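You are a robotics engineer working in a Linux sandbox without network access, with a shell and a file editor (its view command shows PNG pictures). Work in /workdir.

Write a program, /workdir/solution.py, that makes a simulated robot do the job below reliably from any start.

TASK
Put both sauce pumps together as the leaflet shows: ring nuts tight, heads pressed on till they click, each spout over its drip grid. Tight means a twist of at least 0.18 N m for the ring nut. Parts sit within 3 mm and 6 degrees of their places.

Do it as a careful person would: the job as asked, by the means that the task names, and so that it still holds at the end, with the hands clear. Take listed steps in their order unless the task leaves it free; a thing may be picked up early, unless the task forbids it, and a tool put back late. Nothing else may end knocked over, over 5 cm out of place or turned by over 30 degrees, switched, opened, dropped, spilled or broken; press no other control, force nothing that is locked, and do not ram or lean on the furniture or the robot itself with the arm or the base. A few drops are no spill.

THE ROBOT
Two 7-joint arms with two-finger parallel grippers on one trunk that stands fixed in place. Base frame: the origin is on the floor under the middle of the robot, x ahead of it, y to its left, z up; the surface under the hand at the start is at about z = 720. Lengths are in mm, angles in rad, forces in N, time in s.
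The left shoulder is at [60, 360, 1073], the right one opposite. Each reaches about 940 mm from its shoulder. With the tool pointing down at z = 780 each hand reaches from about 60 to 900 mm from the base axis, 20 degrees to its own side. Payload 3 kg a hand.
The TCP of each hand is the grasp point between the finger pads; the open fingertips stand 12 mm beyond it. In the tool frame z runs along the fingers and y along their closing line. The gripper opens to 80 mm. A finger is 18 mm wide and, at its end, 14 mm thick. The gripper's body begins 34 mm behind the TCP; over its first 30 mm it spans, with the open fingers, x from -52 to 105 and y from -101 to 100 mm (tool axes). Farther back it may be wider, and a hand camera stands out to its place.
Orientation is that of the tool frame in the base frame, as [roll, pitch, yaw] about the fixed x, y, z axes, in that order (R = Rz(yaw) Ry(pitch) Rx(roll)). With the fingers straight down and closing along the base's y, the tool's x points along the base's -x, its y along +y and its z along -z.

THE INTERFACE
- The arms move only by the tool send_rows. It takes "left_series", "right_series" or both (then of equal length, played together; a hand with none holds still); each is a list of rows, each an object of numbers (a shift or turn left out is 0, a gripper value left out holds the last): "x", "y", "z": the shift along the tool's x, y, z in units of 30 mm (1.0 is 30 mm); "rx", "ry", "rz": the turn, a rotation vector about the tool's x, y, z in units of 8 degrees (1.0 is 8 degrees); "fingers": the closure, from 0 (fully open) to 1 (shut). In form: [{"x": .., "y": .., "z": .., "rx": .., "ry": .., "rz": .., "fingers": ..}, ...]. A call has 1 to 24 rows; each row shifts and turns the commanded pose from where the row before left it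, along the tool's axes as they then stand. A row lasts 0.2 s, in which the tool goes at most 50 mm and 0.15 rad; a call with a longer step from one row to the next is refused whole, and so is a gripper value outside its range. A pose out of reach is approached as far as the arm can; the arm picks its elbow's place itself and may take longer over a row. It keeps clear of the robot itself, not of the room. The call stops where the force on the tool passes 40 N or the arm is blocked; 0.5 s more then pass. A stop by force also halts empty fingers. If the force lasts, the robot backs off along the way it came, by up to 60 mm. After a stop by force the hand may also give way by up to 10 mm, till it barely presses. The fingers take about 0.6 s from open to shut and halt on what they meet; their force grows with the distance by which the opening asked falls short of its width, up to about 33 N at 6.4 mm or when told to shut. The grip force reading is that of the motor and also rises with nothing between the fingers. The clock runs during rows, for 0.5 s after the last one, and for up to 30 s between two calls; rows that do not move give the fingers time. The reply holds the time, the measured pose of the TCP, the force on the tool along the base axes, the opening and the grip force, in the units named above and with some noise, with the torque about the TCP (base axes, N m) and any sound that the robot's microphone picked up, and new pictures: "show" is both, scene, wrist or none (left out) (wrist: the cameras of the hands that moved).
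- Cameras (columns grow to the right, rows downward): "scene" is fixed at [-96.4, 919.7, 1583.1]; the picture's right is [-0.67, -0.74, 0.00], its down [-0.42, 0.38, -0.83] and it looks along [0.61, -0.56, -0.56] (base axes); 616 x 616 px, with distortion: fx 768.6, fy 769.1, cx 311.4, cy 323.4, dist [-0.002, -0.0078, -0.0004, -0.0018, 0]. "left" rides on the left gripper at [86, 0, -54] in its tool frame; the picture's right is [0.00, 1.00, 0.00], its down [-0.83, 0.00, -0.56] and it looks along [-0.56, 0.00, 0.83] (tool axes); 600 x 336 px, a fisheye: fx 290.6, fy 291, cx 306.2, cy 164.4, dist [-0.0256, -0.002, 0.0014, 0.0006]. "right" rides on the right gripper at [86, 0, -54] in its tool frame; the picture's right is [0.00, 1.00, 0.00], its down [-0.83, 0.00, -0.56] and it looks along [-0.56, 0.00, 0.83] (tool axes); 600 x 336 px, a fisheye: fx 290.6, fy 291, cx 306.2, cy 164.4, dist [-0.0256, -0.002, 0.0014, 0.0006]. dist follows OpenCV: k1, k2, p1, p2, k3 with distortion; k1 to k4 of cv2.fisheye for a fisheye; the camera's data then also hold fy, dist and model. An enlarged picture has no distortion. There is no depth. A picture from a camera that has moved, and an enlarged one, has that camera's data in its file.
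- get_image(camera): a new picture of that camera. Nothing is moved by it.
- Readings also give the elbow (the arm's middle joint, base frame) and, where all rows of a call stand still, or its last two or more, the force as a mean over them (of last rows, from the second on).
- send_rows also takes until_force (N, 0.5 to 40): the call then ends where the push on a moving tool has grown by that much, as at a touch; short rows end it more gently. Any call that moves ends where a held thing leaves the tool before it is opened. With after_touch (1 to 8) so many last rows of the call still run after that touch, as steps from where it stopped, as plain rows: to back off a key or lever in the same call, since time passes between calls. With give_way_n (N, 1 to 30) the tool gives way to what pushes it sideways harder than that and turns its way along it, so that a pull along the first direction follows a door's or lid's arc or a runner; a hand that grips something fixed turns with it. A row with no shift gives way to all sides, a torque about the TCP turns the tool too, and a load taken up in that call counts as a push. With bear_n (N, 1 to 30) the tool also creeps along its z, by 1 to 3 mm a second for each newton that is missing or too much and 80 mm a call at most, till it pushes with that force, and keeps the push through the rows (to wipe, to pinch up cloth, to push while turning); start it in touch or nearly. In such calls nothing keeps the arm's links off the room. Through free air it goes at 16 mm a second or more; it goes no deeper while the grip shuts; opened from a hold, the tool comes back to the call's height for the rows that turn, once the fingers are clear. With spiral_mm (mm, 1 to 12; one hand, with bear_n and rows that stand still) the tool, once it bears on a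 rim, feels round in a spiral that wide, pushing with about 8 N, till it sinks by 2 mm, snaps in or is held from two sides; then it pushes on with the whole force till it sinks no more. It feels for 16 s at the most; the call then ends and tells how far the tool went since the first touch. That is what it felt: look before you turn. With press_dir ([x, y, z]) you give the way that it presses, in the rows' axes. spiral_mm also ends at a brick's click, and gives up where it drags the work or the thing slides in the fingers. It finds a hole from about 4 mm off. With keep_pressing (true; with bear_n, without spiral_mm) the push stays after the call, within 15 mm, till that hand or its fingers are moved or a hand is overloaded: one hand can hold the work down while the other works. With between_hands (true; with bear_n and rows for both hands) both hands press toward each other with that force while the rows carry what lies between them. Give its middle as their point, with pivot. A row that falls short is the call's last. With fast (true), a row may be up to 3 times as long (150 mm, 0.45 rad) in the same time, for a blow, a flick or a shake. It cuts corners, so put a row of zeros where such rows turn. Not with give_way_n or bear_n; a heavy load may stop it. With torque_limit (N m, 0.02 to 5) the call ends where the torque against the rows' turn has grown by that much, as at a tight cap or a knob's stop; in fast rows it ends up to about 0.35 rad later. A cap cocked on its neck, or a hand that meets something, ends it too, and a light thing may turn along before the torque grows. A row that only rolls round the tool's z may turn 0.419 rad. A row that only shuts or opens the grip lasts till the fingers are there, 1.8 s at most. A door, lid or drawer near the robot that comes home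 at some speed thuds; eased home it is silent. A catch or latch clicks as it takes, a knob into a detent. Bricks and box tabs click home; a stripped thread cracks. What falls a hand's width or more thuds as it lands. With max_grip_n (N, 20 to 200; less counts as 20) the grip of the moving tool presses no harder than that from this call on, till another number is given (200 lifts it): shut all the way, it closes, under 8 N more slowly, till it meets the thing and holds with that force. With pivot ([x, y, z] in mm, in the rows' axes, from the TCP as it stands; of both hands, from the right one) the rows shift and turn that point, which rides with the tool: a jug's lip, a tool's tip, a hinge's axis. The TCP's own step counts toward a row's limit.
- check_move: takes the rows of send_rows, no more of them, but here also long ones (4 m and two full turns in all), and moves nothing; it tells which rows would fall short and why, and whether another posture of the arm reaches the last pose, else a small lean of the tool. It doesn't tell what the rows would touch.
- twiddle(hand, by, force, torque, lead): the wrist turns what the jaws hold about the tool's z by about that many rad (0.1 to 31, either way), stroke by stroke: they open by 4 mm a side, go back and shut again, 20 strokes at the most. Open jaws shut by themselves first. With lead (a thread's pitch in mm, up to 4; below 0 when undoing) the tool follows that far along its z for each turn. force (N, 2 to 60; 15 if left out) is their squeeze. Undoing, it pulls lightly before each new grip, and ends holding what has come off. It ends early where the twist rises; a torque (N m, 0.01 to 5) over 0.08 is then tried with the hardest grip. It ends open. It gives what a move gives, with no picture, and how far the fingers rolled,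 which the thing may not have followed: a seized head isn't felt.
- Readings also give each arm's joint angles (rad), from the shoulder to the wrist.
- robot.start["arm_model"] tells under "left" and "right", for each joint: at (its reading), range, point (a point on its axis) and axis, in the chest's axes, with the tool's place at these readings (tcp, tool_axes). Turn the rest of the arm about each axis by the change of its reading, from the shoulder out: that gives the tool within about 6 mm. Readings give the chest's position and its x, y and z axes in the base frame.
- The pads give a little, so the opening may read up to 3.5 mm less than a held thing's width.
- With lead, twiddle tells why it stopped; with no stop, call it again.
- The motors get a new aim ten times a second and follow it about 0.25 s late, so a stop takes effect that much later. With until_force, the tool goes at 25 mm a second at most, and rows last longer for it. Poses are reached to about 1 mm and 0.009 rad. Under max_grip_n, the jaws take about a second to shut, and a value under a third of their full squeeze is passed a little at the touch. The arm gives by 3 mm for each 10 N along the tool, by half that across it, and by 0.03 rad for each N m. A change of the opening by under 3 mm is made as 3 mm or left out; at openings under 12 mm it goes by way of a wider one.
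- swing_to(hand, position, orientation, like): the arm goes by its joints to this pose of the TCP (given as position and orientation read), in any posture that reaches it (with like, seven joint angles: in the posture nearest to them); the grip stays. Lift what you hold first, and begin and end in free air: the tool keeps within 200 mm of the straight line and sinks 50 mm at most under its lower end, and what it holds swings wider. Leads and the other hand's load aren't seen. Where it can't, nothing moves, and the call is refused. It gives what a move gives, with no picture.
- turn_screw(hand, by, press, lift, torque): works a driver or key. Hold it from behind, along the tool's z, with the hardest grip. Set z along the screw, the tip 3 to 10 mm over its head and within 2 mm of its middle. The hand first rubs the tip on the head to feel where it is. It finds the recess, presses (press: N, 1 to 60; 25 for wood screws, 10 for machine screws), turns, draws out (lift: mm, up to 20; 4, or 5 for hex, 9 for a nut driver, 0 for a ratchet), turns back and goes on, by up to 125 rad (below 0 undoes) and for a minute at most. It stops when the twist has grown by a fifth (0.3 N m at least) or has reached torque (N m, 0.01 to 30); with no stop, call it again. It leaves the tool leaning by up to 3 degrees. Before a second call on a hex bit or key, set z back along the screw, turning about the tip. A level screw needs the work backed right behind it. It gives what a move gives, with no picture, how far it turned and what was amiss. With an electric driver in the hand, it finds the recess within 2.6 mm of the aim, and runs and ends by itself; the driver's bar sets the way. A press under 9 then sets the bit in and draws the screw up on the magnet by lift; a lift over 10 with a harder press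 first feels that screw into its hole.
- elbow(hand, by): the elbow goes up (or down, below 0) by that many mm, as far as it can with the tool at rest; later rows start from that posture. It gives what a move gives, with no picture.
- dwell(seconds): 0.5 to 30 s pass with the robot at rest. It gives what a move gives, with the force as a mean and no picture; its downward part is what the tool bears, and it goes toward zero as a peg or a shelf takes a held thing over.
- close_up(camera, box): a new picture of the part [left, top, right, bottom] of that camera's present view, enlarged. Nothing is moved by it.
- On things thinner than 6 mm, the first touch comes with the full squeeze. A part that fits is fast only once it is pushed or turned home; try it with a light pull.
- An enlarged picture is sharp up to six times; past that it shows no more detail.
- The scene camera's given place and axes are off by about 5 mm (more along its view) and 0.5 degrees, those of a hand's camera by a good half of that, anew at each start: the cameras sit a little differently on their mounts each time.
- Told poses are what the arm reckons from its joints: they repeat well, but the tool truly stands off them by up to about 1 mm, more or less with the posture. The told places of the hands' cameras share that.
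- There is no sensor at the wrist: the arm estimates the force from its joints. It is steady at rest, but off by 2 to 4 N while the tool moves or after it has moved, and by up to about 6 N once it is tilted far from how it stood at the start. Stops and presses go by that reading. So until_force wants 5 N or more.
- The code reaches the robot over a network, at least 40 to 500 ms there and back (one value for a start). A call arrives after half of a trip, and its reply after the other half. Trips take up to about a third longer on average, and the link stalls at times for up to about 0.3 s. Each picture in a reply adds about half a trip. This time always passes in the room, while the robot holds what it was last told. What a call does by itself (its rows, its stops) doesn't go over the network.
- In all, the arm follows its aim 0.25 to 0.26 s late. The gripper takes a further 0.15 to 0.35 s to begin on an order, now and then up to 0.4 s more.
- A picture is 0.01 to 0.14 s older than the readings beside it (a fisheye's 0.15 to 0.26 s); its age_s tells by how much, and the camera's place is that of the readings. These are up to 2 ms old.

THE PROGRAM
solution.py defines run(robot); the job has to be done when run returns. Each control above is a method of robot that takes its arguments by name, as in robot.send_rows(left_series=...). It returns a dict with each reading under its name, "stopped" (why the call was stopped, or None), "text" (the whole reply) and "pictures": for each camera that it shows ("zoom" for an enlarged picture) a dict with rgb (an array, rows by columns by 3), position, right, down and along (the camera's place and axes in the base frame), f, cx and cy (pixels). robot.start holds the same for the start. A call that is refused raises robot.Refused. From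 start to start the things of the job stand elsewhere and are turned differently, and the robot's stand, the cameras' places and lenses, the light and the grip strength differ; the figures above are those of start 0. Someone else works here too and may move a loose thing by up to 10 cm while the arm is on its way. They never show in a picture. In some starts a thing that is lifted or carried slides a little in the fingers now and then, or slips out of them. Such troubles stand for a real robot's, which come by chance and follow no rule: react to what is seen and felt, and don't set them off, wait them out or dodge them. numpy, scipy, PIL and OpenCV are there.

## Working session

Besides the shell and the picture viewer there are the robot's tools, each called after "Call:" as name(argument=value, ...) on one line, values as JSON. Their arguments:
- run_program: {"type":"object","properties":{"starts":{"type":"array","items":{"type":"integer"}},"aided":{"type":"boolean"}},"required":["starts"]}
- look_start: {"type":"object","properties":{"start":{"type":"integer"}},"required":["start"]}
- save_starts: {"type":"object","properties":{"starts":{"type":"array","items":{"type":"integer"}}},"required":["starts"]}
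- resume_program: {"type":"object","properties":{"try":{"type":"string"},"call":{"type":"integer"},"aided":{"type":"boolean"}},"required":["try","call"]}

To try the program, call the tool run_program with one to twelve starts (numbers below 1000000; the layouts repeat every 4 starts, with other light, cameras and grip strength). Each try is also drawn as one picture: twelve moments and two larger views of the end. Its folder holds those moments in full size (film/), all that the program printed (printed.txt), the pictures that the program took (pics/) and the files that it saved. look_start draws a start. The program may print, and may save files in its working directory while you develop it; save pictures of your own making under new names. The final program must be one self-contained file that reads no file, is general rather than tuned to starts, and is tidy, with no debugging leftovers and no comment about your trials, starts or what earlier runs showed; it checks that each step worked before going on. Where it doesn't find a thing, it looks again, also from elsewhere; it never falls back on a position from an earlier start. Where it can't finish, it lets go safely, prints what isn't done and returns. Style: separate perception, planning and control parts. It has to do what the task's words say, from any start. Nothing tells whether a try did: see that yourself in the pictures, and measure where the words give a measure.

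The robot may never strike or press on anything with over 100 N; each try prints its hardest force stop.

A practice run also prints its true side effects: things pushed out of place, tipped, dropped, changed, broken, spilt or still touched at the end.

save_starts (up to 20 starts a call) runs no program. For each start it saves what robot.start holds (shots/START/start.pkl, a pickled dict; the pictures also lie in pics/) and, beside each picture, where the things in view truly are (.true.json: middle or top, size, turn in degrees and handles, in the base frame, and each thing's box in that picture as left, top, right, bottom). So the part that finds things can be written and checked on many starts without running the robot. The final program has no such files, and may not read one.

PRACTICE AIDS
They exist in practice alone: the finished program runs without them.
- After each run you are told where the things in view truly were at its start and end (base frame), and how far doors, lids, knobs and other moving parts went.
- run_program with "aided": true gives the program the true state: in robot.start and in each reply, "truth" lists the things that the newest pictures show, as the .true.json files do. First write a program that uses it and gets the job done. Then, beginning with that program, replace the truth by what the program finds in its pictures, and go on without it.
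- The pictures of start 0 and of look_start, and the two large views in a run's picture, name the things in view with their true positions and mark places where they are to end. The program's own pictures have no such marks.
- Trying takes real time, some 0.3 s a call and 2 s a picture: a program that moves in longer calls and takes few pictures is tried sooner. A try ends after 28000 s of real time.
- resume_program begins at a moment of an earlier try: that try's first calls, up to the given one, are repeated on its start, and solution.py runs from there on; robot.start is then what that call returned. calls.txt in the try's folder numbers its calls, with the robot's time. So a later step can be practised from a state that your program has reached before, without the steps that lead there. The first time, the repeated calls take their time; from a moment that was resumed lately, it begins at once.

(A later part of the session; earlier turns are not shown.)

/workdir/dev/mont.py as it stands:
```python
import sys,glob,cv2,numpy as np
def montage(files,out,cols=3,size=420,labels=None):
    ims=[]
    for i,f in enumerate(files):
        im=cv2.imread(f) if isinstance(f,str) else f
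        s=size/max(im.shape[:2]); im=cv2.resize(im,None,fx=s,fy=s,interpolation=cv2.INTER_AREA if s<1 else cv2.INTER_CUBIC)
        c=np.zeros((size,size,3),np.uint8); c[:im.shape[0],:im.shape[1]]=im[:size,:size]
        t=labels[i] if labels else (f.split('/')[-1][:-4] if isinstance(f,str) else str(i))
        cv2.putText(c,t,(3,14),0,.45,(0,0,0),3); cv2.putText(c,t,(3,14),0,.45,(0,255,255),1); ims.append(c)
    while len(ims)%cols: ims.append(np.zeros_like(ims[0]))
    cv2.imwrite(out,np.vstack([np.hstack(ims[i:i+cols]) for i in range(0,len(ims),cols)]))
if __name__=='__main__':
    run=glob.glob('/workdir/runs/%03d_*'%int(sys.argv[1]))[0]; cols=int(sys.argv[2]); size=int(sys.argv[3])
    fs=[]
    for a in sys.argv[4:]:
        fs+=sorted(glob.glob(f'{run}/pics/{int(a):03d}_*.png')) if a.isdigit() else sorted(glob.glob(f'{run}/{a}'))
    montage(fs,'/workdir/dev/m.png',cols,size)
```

```bash
cd /workdir && cat src/h_job.py; cat dev/tail.py dev/build.py dev/ed.py dev/s.sh dev/n.sh
```

```text
# ======================================================================================
# CONTROL 3: fitting a part
# ======================================================================================

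CLUTCH_GRIP, TIGHT_TORQUE, MOST_TORQUE = 20, 0.24, 0.6
MOST_STROKES = 20


class Fitting:
    """One step of the leaflet on one pump, from fetching the part to checking its place."""

    def __init__(self, bench, pump, step):
        self.bench, self.scene, self.pump, self.step = bench, bench.scene, pump, step
        self.guide = pump.parts[step.guide]
        self.hand = self.part = self.transfer = self.spin = self.landing = None

    def carry_out(self):
        if self.step.name in self.pump.parts:
            self.take_hold_again()
        else:
            self.fetch()
            self.line_up()
            self.insert()
        self.fasten()
        self.bench.let_go(self.hand, self.part)
        self.check()

    def place(self, height, base):
        return self.pump.pose(self.step, height, base) @ self.spin

    def over(self, height):
        """The tool's pose that has the load on its way in, at that height."""
        return self.hand.holding(self.place(height, self.guide))

    def fetch(self):
        goal = self.pump.pose(self.step, self.step.stop, self.guide)
        passed = [self.guide] if self.step.guide == "plunger" else []
        self.transfer = self.bench.fetch(self.step.kinds[self.pump.tint], goal, passed)
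        self.hand, self.part, self.spin = self.transfer.hand, self.transfer.part, goal.inverse() @ self.transfer.goal

    def see_guide(self, view, reach):
        """Corrects the guide's pose from a view, and returns whether that shows it."""
        pose, score = refit(self.guide, view, self.scene, reach)
        note("guide", Part(self.guide.kind, pose), view, self.scene.bodies(self.guide), self.guide.pose, score)  #dev
        if score > GOOD_MATCH:
            self.scene.put(self.guide, pose)
        return score > GOOD_MATCH

    def line_up(self):
        """Brings the part over its way in, seeing both in the same pictures from ever nearer."""
        hand, mouth = self.hand, self.step.mouth
        self.bench.travel(hand, self.over(mouth + 70))
        view = hand.photograph()
        self.bench.check_load(hand, view, 9)
        if not self.see_guide(view, 4):
            raise Setback(f"the {self.guide.kind.name} does not show where it should")
        for gap in (38, 8):
            hand.trim(self.over(mouth + gap), 1.2)
            both = np.vstack([self.part.outline(), self.guide.outline(self.guide.shape.height - 30)])
            view = hand.photograph(None if self.guide is self.scene.station else both)
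            self.bench.check_load(hand, view, 6)
            self.see_guide(view, 2)
        hand.trim(self.over(mouth + 3))

    def lower(self):
        """Lowers the part, slowly where it may touch, and returns whether it got to its stop."""
        hand, step = self.hand, self.step
        legs = [(step.mouth - 6, 1.0), (step.stop + 5, 3.0)] if step.mouth - step.stop > 12 else []
        legs.append((step.stop - 5 * step.lands, 1.0))
        touched = any(hand.feel(self.over(height), pace) for height, pace in legs if self.over(height).p[2] < hand.pose.p[2])
        short = hand.pose.p[2] - self.over(step.stop).p[2]
        note("lowered", step.name, touched, "short %.1f" % short, hand.force)  #dev
        return short < 3.5 if step.lands else short < 1 or not touched

    def insert(self):
        """Takes the part down to its stop, feeling round for the way in if it catches."""
        if not self.lower():
            self.hand.press(8, spiral_mm=3)
            self.scene.put(self.guide, self.guide.pose.shifted((self.hand.pose.p - self.over(0).p) * [1, 1, 0]))
            if not self.lower():
                raise Setback(f"the {self.part.kind.name} does not go to its place")
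        self.landing, self.hand.load = self.part.pose @ self.transfer.grasp, None
        self.part.pose, self.part.seat = self.place(self.step.rest, self.guide), self.pump.seat(self.step, self.step.rest)
        self.pump.parts[self.step.name] = self.part

    def take_hold_again(self):
        """Grips the part once more as it was gripped when it landed."""
        self.hand.open(self.transfer.width + 2 * FINGER_PLAY)
        self.bench.travel(self.hand, self.landing.raised(50))
        self.hand.trim(self.landing.raised(35))
        if self.hand.feel(self.landing.raised(-2), 3.0):
            raise Setback(f"the fingers met something beside the {self.part.kind.name}")
        self.hand.shut(self.transfer.width)

    def fasten(self):
        if self.part.kind is NUT:
            self.screw_down()
        elif self.part.kind in HEADS.values():
            self.press_on()

    def screw_down(self):
        """Turns the nut down stroke by stroke; the light grip slips on it before the thread is strained."""
        hand, centre = self.hand, self.part.pose.p
        hand.press(5, rows=3)
        start = hand.pose
        for stroke in range(MOST_STROKES):
            end = start.turned(about("z", -NUT.stroke), centre).raised(-THREAD_PITCH * NUT.stroke / 360)
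            stopped = hand.orbit(start, end, centre, torque_limit=MOST_TORQUE)
            note("stroke", stroke, hand.force, hand.moment, stopped)  #dev
            if stroke and (stopped or hand.moment[2] > 0.6 * TIGHT_TORQUE) and self.resists(centre):
                return
            hand.open(hand.gape)
            start = self.landing.raised(-1)
            hand.orbit(start.turned(about("z", wrap(hand.pose.yaw - start.yaw)), centre), start, centre)
            hand.trim(start, 1.0)
            hand.shut(self.transfer.width, CLUTCH_GRIP)
        raise Setback("the ring nut does not come tight")

    def resists(self, centre):
        """Whether the nut keeps up a tight twist while the hand turns on."""
        torques = []
        for _ in range(4):
            self.hand.move(self.hand.aim.turned(about("z", -2.5), centre))
            torques.append(self.hand.moment[2])
        note("torques", np.array(torques))  #dev
        return np.mean(torques[1:]) > TIGHT_TORQUE

    def press_on(self):
        """Turns the spout to the front and presses the head ever harder, till it clicks."""
        hand, error = self.hand, wrap(self.place(0, self.guide).yaw - self.part.pose.yaw)
        if abs(error) > 2:
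            hand.move(hand.pose.turned(about("z", error), self.part.pose.p))
        hand.clicked = False
        for force in (12, 18, 24, 30, 30):
            if not hand.clicked:
                hand.press(force, rows=5)
        if not hand.clicked:
            hand.glide(hand.pose.raised(-10), 0.5)
        note("clicked", hand.clicked, hand.pose.p[2] - self.landing.p[2])  #dev
        hand.press(3, rows=3)

    def shows_in_place(self, view):
        """Whether a view shows the part at its place, measured from the datum in the same picture."""
        part, known = self.part, self.pump.parts[self.step.datum]
        datum = Part(known.kind, known.pose)
        datum.seat, (datum.pose, score) = known.seat, refit(known, view, self.scene, 4)
        note("datum", datum, view, self.scene.bodies(known), known.pose, score)  #dev
        place = self.place(self.step.rest, datum if score > GOOD_MATCH else known)
        if part.kind is BALL:
            return score > GOOD_MATCH and holds_ball(datum, view)
        if part.kind is SPRING:
            return score > GOOD_MATCH and holds_spring(datum, place, view)
        self.seen = find_near(part, place, view, self.scene.bodies())
        note("review", part, view, self.scene.bodies(), place, self.seen)  #dev
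        return self.seen > GOOD_MATCH and sits_at(part, place, view)

    def check(self):
        """Looks at the part, from several sides if need be. If it is amiss, the step is set up to be done again."""
        hand, part, datum, sights = self.hand, self.part, self.pump.parts[self.step.datum], []
        place, inside, self.seen = self.place(self.step.rest, self.guide), part.kind in (BALL, SPRING), 0
        for span in (190, 150, 240):
            part.pose = place
            if inside:
                self.bench.look_at(hand, datum.pose.apply(80 * UP), slant=10 * (part.kind is SPRING), span=span - 40)
            else:
                self.bench.look_at(hand, part.middle, slant=45, span=span + 50 * (datum.kind is STATION), avoid=sights)
            shown = datum.outline(80) if inside else np.vstack([part.outline(), datum.outline(datum.shape.height - 30)])
            view = hand.photograph(None if datum.kind is STATION else shown)
            if self.shows_in_place(view):
                part.pose = place
                return
            sights.append(unit(part.middle - view.camera.p))
        if self.seen < GOOD_MATCH or self.step.stop == self.step.rest or not self.step.lands:
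            del self.pump.parts[self.step.name]
            part.seat = None
        if self.seen < GOOD_MATCH:
            self.scene.forget(part)
        raise Setback(f"the {part.kind.name} is not seen at its place")


# ======================================================================================
# THE JOB
# ======================================================================================

ATTEMPTS = 8


class Job:
    """The leaflet's steps in their order, each on both pumps."""

    def __init__(self, robot):
        self.bench, self.pumps, self.done = Bench(robot), [], 0

    def find_pumps(self):
        views, scene = self.bench.survey(), self.bench.scene
        if scene.station is None:
            raise Setback("the sauce station is nowhere to be seen")
        self.pumps = [Pump(scene.station, side, scene.label_tint(views, side)) for side in (1, -1)]

    def tasks(self):
        return [(step, pump) for step in LEAFLET for pump in self.pumps]

    def persist(self, fitting):
        """Carries a step out, taking it up anew after each setback."""
        for attempt in range(ATTEMPTS):
            try:
                if attempt:
                    self.bench.free_hands()
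                    self.bench.seek()
                return fitting.carry_out()
            except Setback as setback:
                note("SETBACK", setback)  #dev
                print(f"{fitting.step.name} of the {fitting.pump.tint} pump: {setback}")
        raise Setback(f"the {fitting.step.name} could not be fitted")

    def work(self):
        if not self.pumps:
            self.find_pumps()
        for step, pump in self.tasks()[self.done:]:
            checkpoint(self)  #dev
            self.persist(Fitting(self.bench, pump, step))
            self.done += 1
        checkpoint(self)  #dev

    def withdraw(self):
        """Lets go of everything and takes the hands clear."""
        if self.done < len(self.tasks()):
            self.bench.free_hands()
        for hand in self.bench.hands:
            self.bench.park(hand)


def run(robot):
    job = Job(robot)
    for phase in (job.work, job.withdraw):
        try:
            phase()
        except Setback as setback:
            print(f"Stopped: {setback}.")
    left = [f"{step.name} of the {pump.tint} pump" for step, pump in job.tasks()[job.done:]] if job.pumps else ["everything"]
    print("Not done: " + ", ".join(left) if left else "Both pumps are put together.")


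# ---------------- development harness ----------------
import os, pickle, time, traceback, copyreg, sys
np.set_printoptions(precision=2, suppress=True, linewidth=200)
DEV = dict(n=0, t=0.0, pic=0, base=0)
_KINDS = {k.name: k for k in [STATION] + [k for k, _ in INVENTORY]}
_LOG = None


def log(*a):
    global _LOG
    _LOG = _LOG or open('log.txt', 'a', buffering=1)
    print(f"[{DEV['n']}|{DEV['t']:.0f}]", *a, file=_LOG)


def _draw(view, body, others, before):
    im = view.rgb[..., ::-1].copy()
    for pose, col in ((body.pose, (0, 255, 0)),):
        b = Body(body.shape, pose)
        P, T, w = view.edges(b, [o for o in others if o is not body], 7 / view.scale(b.middle))
        for u in view.project(P):
            cv2.circle(im, (int(u[0] * 16), int(u[1] * 16)), 12, col, -1, cv2.LINE_AA, 4)
    return im


def note(what, *a):
    if what == 'route':
        for T in a[0]:
            p, q = T.part.pose @ T.grasp, T.goal @ T.grasp
            log('  route', T.part.kind.name, T.hand.side, 'cost %.1f tilt %.0f yaw %.0f->%.0f' % (T.cost, np.degrees(np.arcsin(-T.grasp.R[2, 0])), wrap(p.yaw + 180), wrap(q.yaw + 180)), 'to', T.goal.p.round())
    elif len(a) >= 5 and isinstance(a[1], View):
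        body, view, others, before, score = a[:5]
        DEV['pic'] += 1
        name = f"o{DEV['n']:04d}_{DEV['pic'] % 10}"
        cv2.imwrite(name + '.jpg', _draw(view, body, others, before), [1, 92])
        d = body.pose.p - before.p
        r = np.degrees(rotation_vector(body.pose.R @ before.R.T))
        log(f'* {what} {body.kind.name} {score:.2f} at', body.pose.p.round(1), 'moved', d.round(1), 'turned', r.round(1), 'lean %.1f' % body.pose.lean, name, *a[5:])
        with open(name + '.pkl', 'wb') as f:
            _Pick(f).dump(dict(body=body, before=before, others=list(others), view=_slim(view)))
    else:
        log('*', what, *a)


def _slim(view):
    c = view.tool @ view.lens
    return dict(picture=dict(jpg=cv2.imencode('.png', view.rgb)[1] if False else None, position=c.p, right=c.R[:, 0], down=c.R[:, 1], along=c.R[:, 2], f=view.focal, cx=view.centre[0], cy=view.centre[1]),
                file=getattr(view, 'file', None), tool=view.tool, opening=view.fingers[0].shape.solids[0].high[1] * -2, mount=view.mount)


_view_init = View.__init__


def _init(self, picture, *a):
    _view_init(self, picture, *a)
    self.file = picture.get('file')


View.__init__ = _init


class _Pick(pickle.Pickler):
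    def persistent_id(self, o):
        if isinstance(o, Kind): return ('kind', o.name)
        if isinstance(o, Spy): return ('robot', 0)
        if isinstance(o, Shape):
            for k in _KINDS.values():
                if k.shape is o: return ('shape', k.name)
        if isinstance(o, type) and globals().get(o.__name__) is o and o.__module__ == Pose.__module__: return ('class', o.__name__)
        return None


class _Unpick(pickle.Unpickler):
    def persistent_load(self, i):
        return {'kind': lambda: _KINDS[i[1]], 'shape': lambda: _KINDS[i[1]].shape, 'robot': lambda: DEV.get('robot'), 'class': lambda: globals()[i[1]]}[i[0]]()


def checkpoint(job, tag=''):
    with open(f"job{DEV['n']:04d}.pkl", 'wb') as f:
        _Pick(f).dump(job)
    log('==== checkpoint', job.done, tag, 'call', DEV['n'], 'real %.0f cpu %.0f' % (time.time() - DEV['t0'], time.process_time()))


class Spy:
    def __init__(self, robot):
        self.r, self.start, self.Refused = robot, robot.start, robot.Refused

    def __getattr__(self, name):
        def call(**k):
            try:
                r = getattr(self.r, name)(**k)
            except self.r.Refused as e:
                log('REFUSED', name, e); raise
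            DEV['n'] += 1
            DEV['t'] = r.get('time', DEV['t'])
            for key, pic in (r.get('pictures') or {}).items():
                pic['file'] = os.path.abspath(f"p{DEV['n']:04d}_{key}.jpg")
                cv2.imwrite(pic['file'], np.asarray(pic['rgb'])[..., ::-1], [1, 97])
            h = k.get('hand') or ('left' if 'left_series' in k else 'right' if 'right_series' in k else None)
            if h:
                rows = k.get(h + '_series', [])
                opts = {a: b for a, b in k.items() if a not in ('hand', 'position', 'orientation', 'like', h + '_series')}
                if rows and 'fingers' in rows[-1]: opts['fingers'] = round(rows[-1]['fingers'], 2)
                extra = ' | '.join(l for l in r['text'].split('\n') if l and not l.startswith(('time', 'left_', 'right_', 'chest')) and 'joints allow' not in l)
                if rows != [{}] or extra or r['stopped']:
                    log(name[:5], h[0], len(rows), opts or '', np.array(r[h + '_position']), 'F', np.array(r[h + '_contact_force']), 'M', np.array(r[h + '_moment']), 'w', r[h + '_grip_width'],
                        'STOP:' + r['stopped'] if r['stopped'] else '', extra, np.array(r[h + '_joint angles']).round(1) if name == 'swing_to' else '')
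            return r
        return call


_run = run


def run(robot):
    DEV['t0'] = time.time()
    spy = DEV['robot'] = Spy(robot)
    try:
        if RESUME:
            with open(RESUME, 'rb') as f:
                job = _Unpick(f).load()
            DEV['n'] = int(RESUME[-8:-4])
            exec(RESUME_CODE or 'job.work()', globals(), dict(job=job))
        else:
            _run(spy)
    except Exception:
        log(traceback.format_exc()); print(traceback.format_exc()[-600:])
    log('END real %.0f cpu %.0f' % (time.time() - DEV['t0'], time.process_time()))
    print('\n' * 1200)
import glob,sys,re
src=''.join(open(f).read() for f in sorted(glob.glob('/workdir/src/[a-y]_*.py')))
a=sys.argv[1:]
if a[:1]==['final']:
    src=''.join(l for l in src.splitlines(True) if not l.rstrip().endswith('#dev'))
else:
    res=None
    if a:
        res=glob.glob(f'/workdir/runs/{a[0]}*/job{int(a[1]):04d}.pkl')[0]
    src+=open('/workdir/dev/tail.py').read()+(open(a[2]).read() if len(a)>2 else '')+f'\nRESUME={res!r}\nRESUME_CODE={"experiment(job)" if len(a)>2 else None!r}\n'
open('/workdir/solution.py','w').write(src); compile(src,'s','exec'); print(len(src.splitlines()),'lines')
def sub(f,a,b):
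    f='/workdir/src/'+f; s=open(f).read(); assert s.count(a)==1,(f,s.count(a),a); open(f,'w').write(s.replace(a,b))
def cut(f,start,end,new):
    f='/workdir/src/'+f; s=open(f).read(); i=s.index(start); j=s.index(end,i) if end else len(s); open(f,'w').write(s[:i]+new+s[j:])
#!/bin/bash
# s.sh run from to : condensed log
awk -F'[][|]' -v a=${2:-0} -v b=${3:-99999} '$2+0>=a && $2+0<=b' /workdir/runs/$1*/log.txt | sed -e 's/  */ /g' -e 's/\[ /[/g' -e 's/np.float64//g' -e 's/ moved / d/' -e 's/ turned / r/' | cut -c1-${W:-170}
#!/bin/bash
# n.sh run from to : notes only
W=400 /workdir/dev/s.sh "$@" | grep -E "\* |route|====|REFUSED|STOP|heard|Error|Trace" | sed -e 's/ lean / l/' -e 's/portion //; s/the force on the tool changed by as much as was asked.*//' -e 's/ r\[[^]]*\]//' -e 's/ real .*//' | cut -c1-${W:-130}
```

```bash
cd /workdir && cat dev/env.py dev/t7.py dev/m.py; ls runs | tail -20; for s in 0 1 2 3; do echo == $s; cat runs/019_start$s/printed.txt | head -20; done
```

```text
import glob,pickle,json,time,sys
for _f in sorted(glob.glob('/workdir/src/[a-y]_*.py')): exec(compile(open(_f).read(),_f,'exec'))
from mont import montage
np.set_printoptions(precision=2,suppress=True,linewidth=170)
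def draw(view,bodies,others=(),scale=1,color=(0,255,0)):
    im=cv2.resize(view.rgb[...,::-1].copy(),None,fx=scale,fy=scale,interpolation=cv2.INTER_CUBIC)
    for b in bodies:
        P,T,w=view.edges(b,others,5/view.scale(b.middle))
        for u in view.project(P):
            u=(u+.5)*scale-.5; cv2.circle(im,(int(u[0]*16),int(u[1]*16)),10,color,-1,cv2.LINE_AA,4)
    return im
def truth(s): return json.load(open(glob.glob(f'/workdir/shots/{s}/pics/*scene*.true.json')[0]))['things']
def survey_views(s):
    mounts={'left':Pose(),'right':Pose()}; V=[]
    for n in (4,8,11,15,18,21,25,28,31):
        d=pickle.load(open(f'/workdir/runs/010_start{s}/v{n:03d}.pkl','rb')); h=d['cam']; st=d['state']
        tp=Pose(st[h+'_position'],Rotation.from_euler('xyz',st[h+'_orientation']).as_matrix())
        s0=pickle.load(open(f'/workdir/shots/{s}/start.pkl','rb')); lens=Pose(s0[h+'_position'],Rotation.from_euler('xyz',s0[h+'_orientation']).as_matrix()).local(s0['pictures'][h]['position'])
        tp=tp.shifted(d['pic']['position']-tp.apply(lens)); V.append(View(d['pic'],tp,80,mounts[h]))
    return V,mounts

KINDS={k.name:k for k in [STATION]+[k for k,_ in INVENTORY]}

def layout(i):
    P,g=pickle.load(open(f'/workdir/dev/lay{i}.pkl','rb')); sc=Scene(); P=[Part(KINDS[n],Pose(p,R)) for n,p,R in P]; sc.station,sc.parts,sc.ground=P[0],P[1:],g; return sc

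exec(open('/workdir/dev/tail.py').read().split('def checkpoint')[0].replace('isinstance(o, Spy)','False'))
def note(*a): pass
def case(run,name):
    d=_Unpick(open(glob.glob(f'/workdir/runs/{run}*/{name}*.pkl')[0],'rb')).load(); v=d['view']; pic=v['picture']; pic['rgb']=cv2.imread(v['file'])[...,::-1].copy()
    d['view']=View(pic,v['tool'],v['opening'],v['mount']); return d
def job_at(run,n): return _Unpick(open(glob.glob(f'/workdir/runs/{run}*/job{n:04d}.pkl')[0],'rb')).load()
from env import *
class H:
    def __init__(s,st,side): s.arm=Arm(st,side); s.side=side
for L in [int(a) for a in sys.argv[1:]]:
    sc=layout(L); st=pickle.load(open(f'/workdir/shots/{L}/start.pkl','rb')); hands=[H(st,'right'),H(st,'left')]
    pumps=[Pump(sc.station,1,'red'),Pump(sc.station,-1,'yellow')]
    for step in LEAFLET:
        for pump in pumps:
            kind=step.kinds[pump.tint]; guide=pump.parts[step.guide]; goal=pump.pose(step,step.stop,guide)
            for n in range(4):
                t=time.time()
                route=min([plan_move(hands,sc,p,goal,[guide] if step.guide=='plunger' else []) for p in sc.loose(kind)],key=route_cost)
                T=route[0]; fin=len(route)==1
                a,b=T.part.pose@T.grasp,T.goal@T.grasp
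                tilt=np.degrees(np.arcsin(-T.grasp.R[2,0]))
                if not(fin and T.cost<2 and n==0) or kind is NUT: print(L,T.part.kind.name[-6:],T.hand.side[0],'c%.1f/%.1f'%(T.cost,route_cost(route)),'tilt %.0f off %.0f'%(tilt,np.linalg.norm(T.grasp.p[:2])),'yaw %.0f %.0f'%(wrap(a.yaw+180),wrap(b.yaw+180)),'slack %.0f %.0f'%tuple(T.hand.arm.slack(q.p,q.R) for q in (a,b)),'' if fin else 'SPOT %s'%T.goal.p[:2].round(),'%.1fs'%(time.time()-t))
                T.part.pose=T.goal
                if fin: break
            p=T.part; p.pose=pump.pose(step,step.rest,guide); p.seat=pump.seat(step,step.rest); pump.parts[step.name]=p
import sys,glob,cv2,numpy as np,os
# usage: m.py run size cols names...
run=glob.glob(f'/workdir/runs/{sys.argv[1]}*')[0]; size,cols=int(sys.argv[2]),int(sys.argv[3]); ims=[]
for n in sys.argv[4:]:
    if ':' in n: r,n=n.split(':'); run=glob.glob(f'/workdir/runs/{r}*')[0]
    f=sorted(glob.glob(f'{run}/{n}*.jpg')+glob.glob(f'{run}/{n}*.png'))[0]; im=cv2.imread(f); im=cv2.resize(im,(size,size*im.shape[0]//im.shape[1]),interpolation=cv2.INTER_AREA)
    c=np.zeros((size,size,3),np.uint8); c[:im.shape[0]]=im[:size]; cv2.putText(c,os.path.basename(f)[:-4],(4,14),0,.45,(0,255,255),1); ims.append(c)
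while len(ims)%cols: ims.append(ims[0]*0)
cv2.imwrite('/workdir/dev/m.png',np.vstack([np.hstack(ims[i:i+cols]) for i in range(0,len(ims),cols)]))
008_start0
009_start0
010_start10
010_start17
010_start3
010_start8
011_start0
011_start1
012_start0
013_start0
013_start1
014_start1
015_start1
016_start1
017_start1
018_start1
019_start0
019_start1
019_start2
019_start3
== 0
spring of the yellow pump: the left arm refused a move: it found no way there; nothing moved
spring of the yellow pump: the spring does not go to its place
spring of the yellow pump: the spring does not go to its place
spring of the yellow pump: the spring does not go to its place
collar of the red pump: there is no way to bring the portion collar to its place
collar of the red pump: there is no way to bring the portion collar to its place
collar of the red pump: there is no way to bring the portion collar to its place
collar of the red pump: there is no way to bring the portion collar to its place
collar of the red pump: there is no way to bring the portion collar to its place
collar of the red pump: there is no way to bring the portion collar to its place
collar of the red pump: there is no way to bring the portion collar to its place
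collar of the red pump: there is no way to bring the portion collar to its place
Stopped: the collar could not be fitted.
Not done: collar of the red pump, collar of the yellow pump, head of the red pump, head of the yellow pump






== 1
drip grid of the yellow pump: the drip grid is not where it was
barrel of the yellow pump: the lid does not show where it should
barrel of the yellow pump: the lid does not show where it should
barrel of the yellow pump: the lid does not show where it should
barrel of the yellow pump: the lid does not show where it should
barrel of the yellow pump: the lid does not show where it should
barrel of the yellow pump: the lid does not show where it should
barrel of the yellow pump: the lid does not show where it should
barrel of the yellow pump: the lid does not show where it should
Stopped: the barrel could not be fitted.
Not done: barrel of the yellow pump, ball of the red pump, ball of the yellow pump, spring of the red pump, spring of the yellow pump, plunger of the red pump, plunger of the yellow pump, ring nut of the red pump, ring nut of the yellow pump, collar of the red pump, collar of the yellow pump, head of the red pump, head of the yellow pump









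== 2
head of the red pump: the red head is not seen at its place
Both pumps are put together.


















== 3
lid of the red pump: the station does not show where it should
lid of the red pump: the station does not show where it should
lid of the red pump: the station does not show where it should
lid of the red pump: the station does not show where it should
lid of the red pump: the station does not show where it should
lid of the red pump: the station does not show where it should
lid of the red pump: the station does not show where it should
lid of the red pump: the lid is not where it was
Stopped: the lid could not be fitted.
Not done: lid of the red pump, lid of the yellow pump, barrel of the red pump, barrel of the yellow pump, ball of the red pump, ball of the yellow pump, spring of the red pump, spring of the yellow pump, plunger of the red pump, plunger of the yellow pump, ring nut of the red pump, ring nut of the yellow pump, collar of the red pump, collar of the yellow pump, head of the red pump, head of the yellow pump
```

```bash
cd /workdir && W=200 dev/s.sh 019_start2 620 780 | grep -v "in hand" | head -130
```

```text
[620|802] send_ l 14 {'torque_limit': 0.6} [862.2 236.2 862.4] F [1.6 0. -0.1] M [-0.3 0.39 -0.02] w 51.1 
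[620|802] * stroke 4 [1.6 0. -0.1] [-0.3 0.39 -0.02] None
[621|803] send_ l 1 {'fingers': (0.22)} [862.5 236.3 863.3] F [1.9 -0.3 0.1] M [-0.19 0.28 0. ] w 62.2 
[622|806] send_ l 14 [862.3 235.6 863.8] F [0.7 -0.7 -2.2] M [-0.03 0.17 0. ] w 62.2 
[623|807] send_ l 1 [862.3 235.8 863.7] F [0.8 -0.7 -2.3] M [-0.03 0.16 0.01] w 62.2 
[624|809] send_ l 1 {'max_grip_n': 20, 'fingers': 1.0} [862.3 235.7 863.8] F [0.8 -0.7 -2.5] M [0.01 0.19 -0.01] w 51.2 
[625|812] send_ l 14 {'torque_limit': 0.6} [862.2 236.4 862.8] F [0.6 -2. -1.1] M [-0.01 0.23 0.02] w 51.2 
[625|812] * stroke 5 [0.6 -2. -1.1] [-0.01 0.23 0.02] None
[626|813] send_ l 1 {'fingers': (0.22)} [862.3 236. 863. ] F [0.8 -2. -1.2] M [0.08 0.16 -0.02] w 62.3 
[627|817] send_ l 14 [862.6 235.8 863.2] F [1.6 0.7 0.5] M [-0.16 0.24 -0.09] w 62.3 
[628|818] send_ l 1 {'max_grip_n': 20, 'fingers': 1.0} [862.6 235.6 862.8] F [2.1 0.2 0.5] M [-0.09 0.32 -0.05] w 50.7 
[629|823] send_ l 14 {'torque_limit': 0.6} [862.6 235.8 862.7] F [0.3 -0.2 -1.1] M [-0.02 0.11 0. ] w 50.7 
[629|823] * stroke 6 [0.3 -0.2 -1.1] [-0.02 0.11 0. ] None
[630|825] send_ l 1 {'fingers': (0.22)} [862.6 235.8 863.7] F [0.5 -0.8 -1.3] M [-0.06 0.05 -0.02] w 61.7 
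[631|828] send_ l 14 [861.3 235.2 864. ] F [0.8 1.3 -0.6] M [-0.19 0.14 -0.06] w 61.7 
[632|829] send_ l 1 [862.5 236. 862.8] F [1.2 1.6 -0.9] M [-0.24 0.09 -0.08] w 61.7 
[633|831] send_ l 1 {'max_grip_n': 20, 'fingers': 1.0} [862.5 236. 863. ] F [1.1 1.5 -0.5] M [-0.24 0.09 -0.08] w 51.1 
[634|834] send_ l 14 {'torque_limit': 0.6} [862.2 236.6 863. ] F [0.5 -0.4 -2.1] M [-0.26 0.04 -0.06] w 51.1 
[634|834] * stroke 7 [0.5 -0.4 -2.1] [-0.26 0.04 -0.06] None
[635|836] send_ l 1 {'fingers': (0.22)} [862.2 236.7 863.1] F [0.6 -0.1 -2.4] M [-0.18 0.03 -0.02] w 62.2 
[636|839] send_ l 14 [862.3 235.9 862.9] F [0.9 0.8 -0.5] M [-0.19 0.11 -0.07] w 62.2 
[637|840] send_ l 1 {'max_grip_n': 20, 'fingers': 1.0} [862.3 235.7 863.7] F [0.4 0.8 0.3] M [-0.15 0.1 0. ] w 51.2 
[638|844] send_ l 14 {'torque_limit': 0.6} [862.4 236.1 863.1] F [0.7 0.6 -1.5] M [-0.33 0.19 0.02] w 51.2 
[638|844] * stroke 8 [0.7 0.6 -1.5] [-0.33 0.19 0.02] None
[639|845] send_ l 1 {'fingers': (0.22)} [862.4 236. 863.2] F [0.8 0.5 -1.4] M [-0.33 0.2 0.04] w 62.2 
[640|848] send_ l 14 [861.9 235.6 863.5] F [1.4 0.9 -0.7] M [-0.21 0.22 -0.16] w 62.2 
[641|849] send_ l 1 [862.5 235.7 863.4] F [1.3 0.9 -0.8] M [-0.23 0.28 -0.12] w 62.2 
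[642|851] send_ l 1 {'max_grip_n': 20, 'fingers': 1.0} [862.5 235.7 863.5] F [1.1 0.9 -0.8] M [-0.22 0.28 -0.12] w 50.5 
[643|854] send_ l 14 {'torque_limit': 0.6} [862. 236.4 863.1] F [1.6 -0.7 0.5] M [-0.15 0.43 0. ] w 50.5 
[643|854] * stroke 9 [1.6 -0.7 0.5] [-0.15 0.43 0. ] None
[644|856] send_ l 1 {'fingers': (0.22)} [862.1 236.2 862.9] F [1.5 -0.7 -0.4] M [-0.11 0.21 -0.05] w 61.6 
[645|859] send_ l 14 [863.3 235.5 863.2] F [0.3 -0.7 0.5] M [-0.08 0.08 0.07] w 61.6 
[646|860] send_ l 1 {'max_grip_n': 20, 'fingers': 1.0} [862.8 235.9 862.8] F [0.1 -0.3 0.6] M [-0.11 0.02 0.04] w 51.2 
[647|864] send_ l 14 {'torque_limit': 0.6} [862.7 235.7 862.1] F [1.8 -0.9 -1.5] M [-0.15 0.23 -0.1 ] w 51.2 
[647|864] * stroke 10 [1.8 -0.9 -1.5] [-0.15 0.23 -0.1 ] None
[648|865] send_ l 1 {'fingers': (0.22)} [862.8 235.8 862.2] F [1.9 -0.5 -1.5] M [-0.16 0.23 -0.09] w 62.2 
[649|869] send_ l 14 [862.3 235.7 863.3] F [0.6 0.3 0.4] M [-0.2 0.14 -0.17] w 62.2 
[650|870] send_ l 1 {'max_grip_n': 20, 'fingers': 1.0} [861.9 236.4 863.2] F [0.3 -0.2 -0.4] M [-0.24 0.14 -0.19] w 51.0 
[651|873] send_ l 14 {'torque_limit': 0.6} [862. 236.5 864. ] F [2.2 0.4 -0.5] M [-0.17 0.26 -0.18] w 50.3 STOP:stopped in row 9 (left hand): the torque grew by the amount asked; the commanded pose is
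[651|873] * stroke 11 [2.2 0.4 -0.5] [-0.17 0.26 -0.18] stopped in row 9 (left hand): the torque grew by the amount asked; the commanded pose is now the measured one
[652|874] send_ l 1 [862.1 236.5 864. ] F [2. 0. -0.5] M [-0.28 0.13 0.35] w 50.4 
[653|875] send_ l 1 [862.2 236.6 864. ] F [0.5 0. -0.9] M [-0.29 0.13 0.25] w 50.5 
[654|876] send_ l 1 [862.1 236.7 864.1] F [-0.1 -1. -1. ] M [-0.21 0.21 0.33] w 50.8 
[655|877] send_ l 1 [862.1 236.5 864.2] F [0.5 -0.9 -0.2] M [-0.19 0.12 0.31] w 51.0 
[655|877] * torques [0.35 0.25 0.33 0.31]
[656|879] send_ l 1 {'fingers': (0.22)} [862.2 236.5 864.2] F [0.7 -0.5 -0.6] M [-0.14 0.1 -0.03] w 61.9 
[657|880] send_ l 2 [862. 236.2 900.4] F [1.3 0.3 -0.7] M [-0.02 0.2 -0.13] w 61.9 
[658|882] send_ l 2 [818.1 261. 926.7] F [2. 1.9 -0.3] M [-0.36 0.24 -0.04] w 61.9 
[661|884] * datum lid 0.89 at [863.1 237. 807.9] d[0.3 0. -0.1] r[0. 0. -1.1] lean 0.0 o0661_9
[661|884] * review ring nut 0.74 at [863.6 236.6 828.9] d[0.5 -0.4 -0.5] r[-0.3 -0.2 -0. ] lean 0.3 o0661_0
[661|884] * offset [0.4 -0.3 -0.5] across 0.0 along 0.7 angle 0.3
[661|884] ==== checkpoint 13 call 661 real 953 cpu 63
[661|884] route ring nut left cost 3.3 tilt 10 yaw -20->16 to [834. 124. 838.]
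[662|886] send_ l 2 [817.9 262.4 973.5] F [1.7 1.1 -1.9] M [-0.26 0.15 -0.15] w 61.9 
[663|888] swing l 0 [694.9 -37. 973.2] F [2.4 1.7 -1.2] M [-0.31 0.3 0.01] w 61.9 [0.4 0.6 0.3 1.5 -0.3 0.9 0.4]
[664|890] send_ l 3 [694.3 -37.2 905.9] F [1.4 -0.2 -0.5] M [-0.32 0.01 -0.07] w 61.9 
[667|891] * confirm ring nut 0.85 at [719.1 -45.2 723. ] d[0.2 0.8 0.1] r[0. 0. 0.] lean 0.0 o0667_1
[668|894] send_ l 5 [719. -45.2 781. ] F [-0.1 -0.4 -0.6] M [-0.23 0.14 -0.03] w 61.9 
[671|895] * confirm ring nut 0.96 at [719.3 -45.2 723.5] d[0.2 0. 0.5] r[-0. -0. 0.] lean 0.0 o0671_2
[672|897] send_ l 1 [719.1 -45.7 771.3] F [1. -0.7 -0.8] M [-0.15 0.12 -0.01] w 61.9 
[673|898] send_ l 6 {'until_force': 7.0} [719.2 -45.6 750.5] F [0.5 0.1 0.4] M [-0.17 0.13 -0.11] w 61.9 
[674|900] send_ l 1 {'max_grip_n': 200, 'fingers': 1.0} [719.4 -45.3 750.6] F [0.6 0.3 0.4] M [-0.19 0.13 -0.1 ] w 50.7 
[675|901] send_ l 2 [719.3 -45.3 779.8] F [1.3 0.4 -2. ] M [-0.19 0.2 -0.13] w 50.7 
[676|903] send_ l 7 [719.9 -44.9 986.4] F [0.4 0.3 0.1] M [-0.27 0.05 -0.01] w 50.7 
[677|905] swing l 0 [834.2 124.9 991.4] F [0.9 -0.4 -1.4] M [-0.05 0.25 -0.14] w 50.7 [0.3 0.9 0.1 0.9 -0.2 1.2 0.6]
[680|907] * guide yellow plunger 0.75 at [833.8 125.5 816.6] d[-0. 1.1 -0.1] r[-0. 0. 0.] lean 0.0 o0680_4
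[681|908] send_ l 2 [832.4 126. 959.7] F [1.4 -1.3 -2.1] M [0.06 0.21 -0.04] w 50.7 
[684|910] * guide yellow plunger 0.85 at [833.4 125.5 816.8] d[-0.4 -0. 0.2] r[-0. 0. 0.] lean 0.0 o0684_6
[685|911] send_ l 1 [832.6 125.3 929.7] F [1.8 2. -1.5] M [-0.2 0.34 -0.1 ] w 50.7 
[687|912] * guide yellow plunger 0.76 at [832.9 125.6 816.3] d[-0.4 0.1 -0.5] r[0. -0. -0.] lean 0.0 o0687_8
[688|914] send_ l 1 [832.5 125.5 924.4] F [1.6 0.9 0.1] M [-0.14 0.18 -0.28] w 50.7 
[689|916] send_ l 10 {'until_force': 7.0} [832.1 124.8 914.5] F [2.7 0.2 -0.8] M [-0.13 0.31 -0.29] w 50.7 
[690|920] send_ l 16 {'until_force': 7.0} [831.6 125.8 869.4] F [1. 0.8 0.3] M [-0.23 0.18 -0.1 ] w 50.7 
[691|923] send_ l 11 {'until_force': 7.0} [833.2 125.2 863.5] F [1.4 0.1 6.5] M [0.13 0.35 -0.03] w 50.5 
[691|923] * lowered ring nut False short -0.8 [1.4 0.1 6.5]
[692|924] send_ l 3 {'bear_n': 5, 'press_dir': [0.17016784907847396, 0.0015694242198995914, 0.9854138420215252]} [833.2 125.2 863.6] F [1.3 0.2 4.2] M [0.08 0.3 -0.03] w 50.5 
[693|928] send_ l 14 {'torque_limit': 0.6} [832.7 124.7 862.7] F [4.9 -2.1 1.6] M [-0.13 0.26 -0.15] w 50.5 
[693|928] * stroke 0 [4.9 -2.1 1.6] [-0.13 0.26 -0.15] None
[694|930] send_ l 1 {'fingers': (0.22)} [832.8 124.7 862.6] F [1.7 -0.3 -1.7] M [-0.13 0.19 -0.11] w 61.6 
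[695|933] send_ l 14 [832.3 126.5 860.7] F [0.4 -0.2 -1.5] M [-0.05 0.13 -0.04] w 61.6 
[696|934] send_ l 1 [832.2 126.5 860.6] F [0.9 0.4 -1.3] M [-0.15 0.12 -0.07] w 61.6 
[697|935] send_ l 1 [833.3 125.8 861.6] F [0.6 0.3 -1.3] M [-0.08 0.14 -0.07] w 61.6 
[698|936] send_ l 1 [833.3 125.7 861.6] F [1.5 0.4 -1.4] M [-0.12 0.22 -0.03] w 61.6 
[699|938] send_ l 1 {'max_grip_n': 20, 'fingers': 1.0} [833.6 125.1 861.5] F [1.6 0.4 -1.3] M [-0.13 0.25 -0.04] w 51.4 
[700|941] send_ l 14 {'torque_limit': 0.6} [833.5 124.5 861.4] F [0.4 -0.1 -0.7] M [-0.27 -0.09 -0.12] w 51.4 
[700|941] * stroke 1 [0.4 -0.1 -0.7] [-0.27 -0.09 -0.12] None
[701|942] send_ l 1 {'fingers': (0.22)} [833.7 124.6 862.7] F [1. 1. -1.4] M [-0.32 -0.02 -0.09] w 62.4 
[702|946] send_ l 14 [833.6 126.2 863.3] F [0.9 0.5 -2. ] M [-0.08 0.17 -0.2 ] w 62.4 
[703|946] send_ l 1 [833.5 125.9 863.4] F [0.9 0.5 -1.8] M [-0.05 0.15 -0.19] w 62.4 
[704|947] send_ l 1 [833.7 124.7 862.1] F [1.4 0.7 -1.2] M [-0.11 0.24 -0.2 ] w 62.4 
[705|949] send_ l 1 {'max_grip_n': 20, 'fingers': 1.0} [833.7 124.7 862.1] F [1.5 0.7 -1.3] M [-0.1 0.25 -0.2 ] w 51.2 
[706|953] send_ l 14 {'torque_limit': 0.6} [833.5 124.3 861.5] F [0.1 -1.2 0.6] M [0.03 0.06 -0.18] w 51.2 
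[706|953] * stroke 2 [0.1 -1.2 0.6] [0.03 0.06 -0.18] None
[707|954] send_ l 1 {'fingers': (0.22)} [833.1 124.6 861.9] F [0.9 0.2 0.8] M [-0.11 0.22 -0.09] w 62.2 
[708|958] send_ l 14 [833.2 125.3 863.4] F [-0.1 1.4 -0.3] M [-0.31 -0.15 -0.15] w 62.2 
[709|959] send_ l 1 [834.1 126.1 862.9] F [-0.5 1.3 -1. ] M [-0.38 -0.13 -0.19] w 62.2 
[710|960] send_ l 1 {'max_grip_n': 20, 'fingers': 1.0} [833.7 125.2 863.1] F [1.4 0. -0.6] M [-0.46 -0.07 -0.15] w 51.1 
[711|964] send_ l 14 {'torque_limit': 0.6} [833.2 123.9 862.3] F [0.3 -1.1 -0.4] M [-0.18 0.09 -0.13] w 51.1 
[711|964] * stroke 3 [0.3 -1.1 -0.4] [-0.18 0.09 -0.13] None
[712|965] send_ l 1 {'fingers': (0.22)} [832.7 125. 862.5] F [0.4 -0.2 -1.1] M [-0.16 0.06 -0.11] w 62.2 
[713|969] send_ l 14 [833.1 126.2 862.4] F [0.8 -1.2 -0.6] M [0. 0.05 -0.15] w 62.2 
[714|970] send_ l 1 [833.1 126.2 862.4] F [0.4 -1.4 -0.7] M [0. 0.01 -0.19] w 62.2 
[715|970] send_ l 1 [834.2 125.8 862.4] F [0. -0.8 -0.3] M [-0.07 0.06 -0.2 ] w 62.2 
[716|972] send_ l 1 {'max_grip_n': 20, 'fingers': 1.0} [834.2 125.6 862.4] F [0.4 -0.9 0. ] M [-0.09 0.09 -0.18] w 51.1 
[717|975] send_ l 14 {'torque_limit': 0.6} [833.2 123.7 862.2] F [1.4 -3.4 -0.5] M [-0.27 0.05 -0.08] w 51.1 
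[717|975] * stroke 4 [1.4 -3.4 -0.5] [-0.27 0.05 -0.08] None
[718|976] send_ l 1 {'fingers': (0.22)} [833.3 124.8 862.7] F [-0.1 0.3 -0.3] M [-0.16 0. -0.14] w 62.2 
[719|980] send_ l 14 [833.9 126.7 862.8] F [2.1 -0.1 -0.2] M [-0.16 0.42 -0.09] w 62.2 
[720|981] send_ l 1 [834.3 125.8 862.6] F [2.1 0.1 0.1] M [-0.14 0.39 -0.08] w 62.2 
[721|982] send_ l 1 {'max_grip_n': 20, 'fingers': 1.0} [834.3 125.5 862.7] F [4.6 -2.3 0. ] M [-0.04 0.37 -0.1 ] w 51.4 
[722|986] send_ l 14 {'torque_limit': 0.6} [833.2 123.9 862.8] F [2.8 -3. -0.1] M [-0.18 0.3 -0.18] w 51.4 
[722|986] * stroke 5 [2.8 -3. -0.1] [-0.18 0.3 -0.18] None
[723|987] send_ l 1 {'fingers': (0.22)} [833.3 125. 862.7] F [0.7 0.7 -0.1] M [-0.25 0.16 -0.15] w 62.4 
[724|990] send_ l 14 [834.1 126. 862.5] F [0.7 -1.1 -1.3] M [-0.08 0.18 -0.24] w 62.4 
[725|992] send_ l 1 {'max_grip_n': 20, 'fingers': 1.0} [834.3 125.6 862.5] F [2.9 -2.9 0. ] M [-0.05 0.21 -0.1 ] w 51.1 
[726|996] send_ l 14 {'torque_limit': 0.6} [833.2 123.9 862.1] F [3.4 -2.4 -1.4] M [-0.24 0.11 -0.09] w 51.1 
[726|996] * stroke 6 [3.4 -2.4 -1.4] [-0.24 0.11 -0.09] None
[727|997] send_ l 1 {'fingers': (0.22)} [832.8 125.2 861.8] F [0.9 0.7 -2.2] M [-0.21 0.05 0.03] w 62.2 
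[728|1000] send_ l 14 [833.8 126.5 862.2] F [0.4 0.6 -0.1] M [-0.09 0.11 -0.27] w 62.2 
[729|1002] send_ l 1 {'max_grip_n': 20, 'fingers': 1.0} [833.6 125.6 862.3] F [-0.3 -2.2 0.1] M [-0.06 0.21 -0.26] w 50.7 
[730|1006] send_ l 14 {'torque_limit': 0.6} [832.9 125. 862.1] F [2.8 -3.1 -1. ] M [-0.38 -0.13 -0.29] w 50.7 
[730|1006] * stroke 7 [2.8 -3.1 -1. ] [-0.38 -0.13 -0.29] None
[731|1007] send_ l 1 {'fingers': (0.22)} [832.6 125.8 862.1] F [0.6 1.3 -1.2] M [-0.42 0.12 -0.08] w 61.7 
[732|1010] send_ l 14 [833. 125.7 862. ] F [0.8 1.4 -1.4] M [-0.15 0.15 -0.07] w 61.7 
[733|1012] send_ l 1 {'max_grip_n': 20, 'fingers': 1.0} [833.6 125.3 862.6] F [1.8 -0.7 -1.2] M [-0.05 0.14 -0.02] w 51.4 
[734|1016] send_ l 14 {'torque_limit': 0.6} [833. 124.2 862.2] F [1.7 -3.3 -1.9] M [-0.22 -0.02 -0.15] w 51.4 
[734|1016] * stroke 8 [1.7 -3.3 -1.9] [-0.22 -0.02 -0.15] None
[735|1017] send_ l 1 {'fingers': (0.22)} [833.5 125.5 862.1] F [-0.1 -0.1 -2.2] M [-0.29 0.03 -0.11] w 62.4 
[736|1020] send_ l 14 [833.6 125.8 862.8] F [0.4 -0.1 -0.6] M [-0.01 0.22 -0.07] w 62.4 
[737|1022] send_ l 1 {'max_grip_n': 20, 'fingers': 1.0} [833.8 125.3 862.9] F [2.9 -2.3 -0.8] M [-0.14 0.16 -0.02] w 50.7 
```

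```bash
cd /workdir && for s in 0 2; do echo == $s; grep -E "\* stroke|torques|ring nut" runs/019_start$s/log.txt | grep -E "stroke|torques|route" | sed -e 's/  */ /g' -e 's/stopped in row/STOP/; s/(left hand.*//; s/(right hand.*//' | awk '{ if ($3=="stroke") {printf "%s:%s%s ", $4, $(NF-1)=="STOP"?$(NF-2):$(NF-1), $(NF-1)=="STOP"?"STOP"$NF:""} else print "\n" $0}' ; done; ls runs/019_start2 | grep -v -E "^o|^p|^job"; grep -i -E "nut|turn|twist" runs/019_start2/*.txt | grep -v log.txt | head
```

```text
== 0

[686|796] route ring nut left cost 1.1 tilt -0 yaw -30->-17 to [791. 244. 838.]
0:0.09] 1:0.05] 2:0.17] 
[733|861] * torques [0.2 0.16 0.13 0.14]
3:0.03] 4:0.22] 
[749|886] * torques [0.18 0.19 0.19 0.17]
5:0.19] 
[760|901] * torques [0.21 0.19 0.22 0.13]
6:0.12] 7:0.08] 8:0.05] 9:0.13] 10:0.03] 11:-0.04]STOP4 
[804|973] * torques [0.45 0.68 0.75 0.77]

[810|978] route ring nut left cost 2.3 tilt -0 yaw -50->-17 to [796. 129. 840.]
0:0.06] 1:0.13] 2:0.02] 3:] 4:0.12] 5:0.17] 
[872|1072] * torques [0.05 0.05 0.07 0.01]
6:0.11] 7:0.01] 8:-0.01] 9:0.07] 10:0.08] 11:0.06] 12:0.11]STOP9 
[920|1155] * torques [0.45 0.76 0.78 0.87]
== 2

[566|709] route ring nut left cost 3.8 tilt 10 yaw -10->26 to [863. 236. 838.]
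0:0.02] 1:-0.02] 2:-0.06] 3:-0.09] 4:-0.02] 5:0.02] 6:] 7:-0.06] 8:0.02] 9:] 10:] 11:-0.18]STOP9 
[655|877] * torques [0.35 0.25 0.33 0.31]

[661|884] route ring nut left cost 3.3 tilt 10 yaw -20->16 to [834. 124. 838.]
0:-0.15] 1:-0.12] 2:-0.18] 3:-0.13] 4:-0.08] 5:-0.18] 6:-0.09] 7:-0.29] 8:-0.15] 9:0.07] 10:-0.21] 11:0.29] 
[752|1051] * torques [0.24 0.21 0.31 0.14]
12:-0.17]STOP3 
[760|1063] * torques [0.28 0.23 0.37 0.18]
calls.txt
film
film.png
log.txt
solution.py
```

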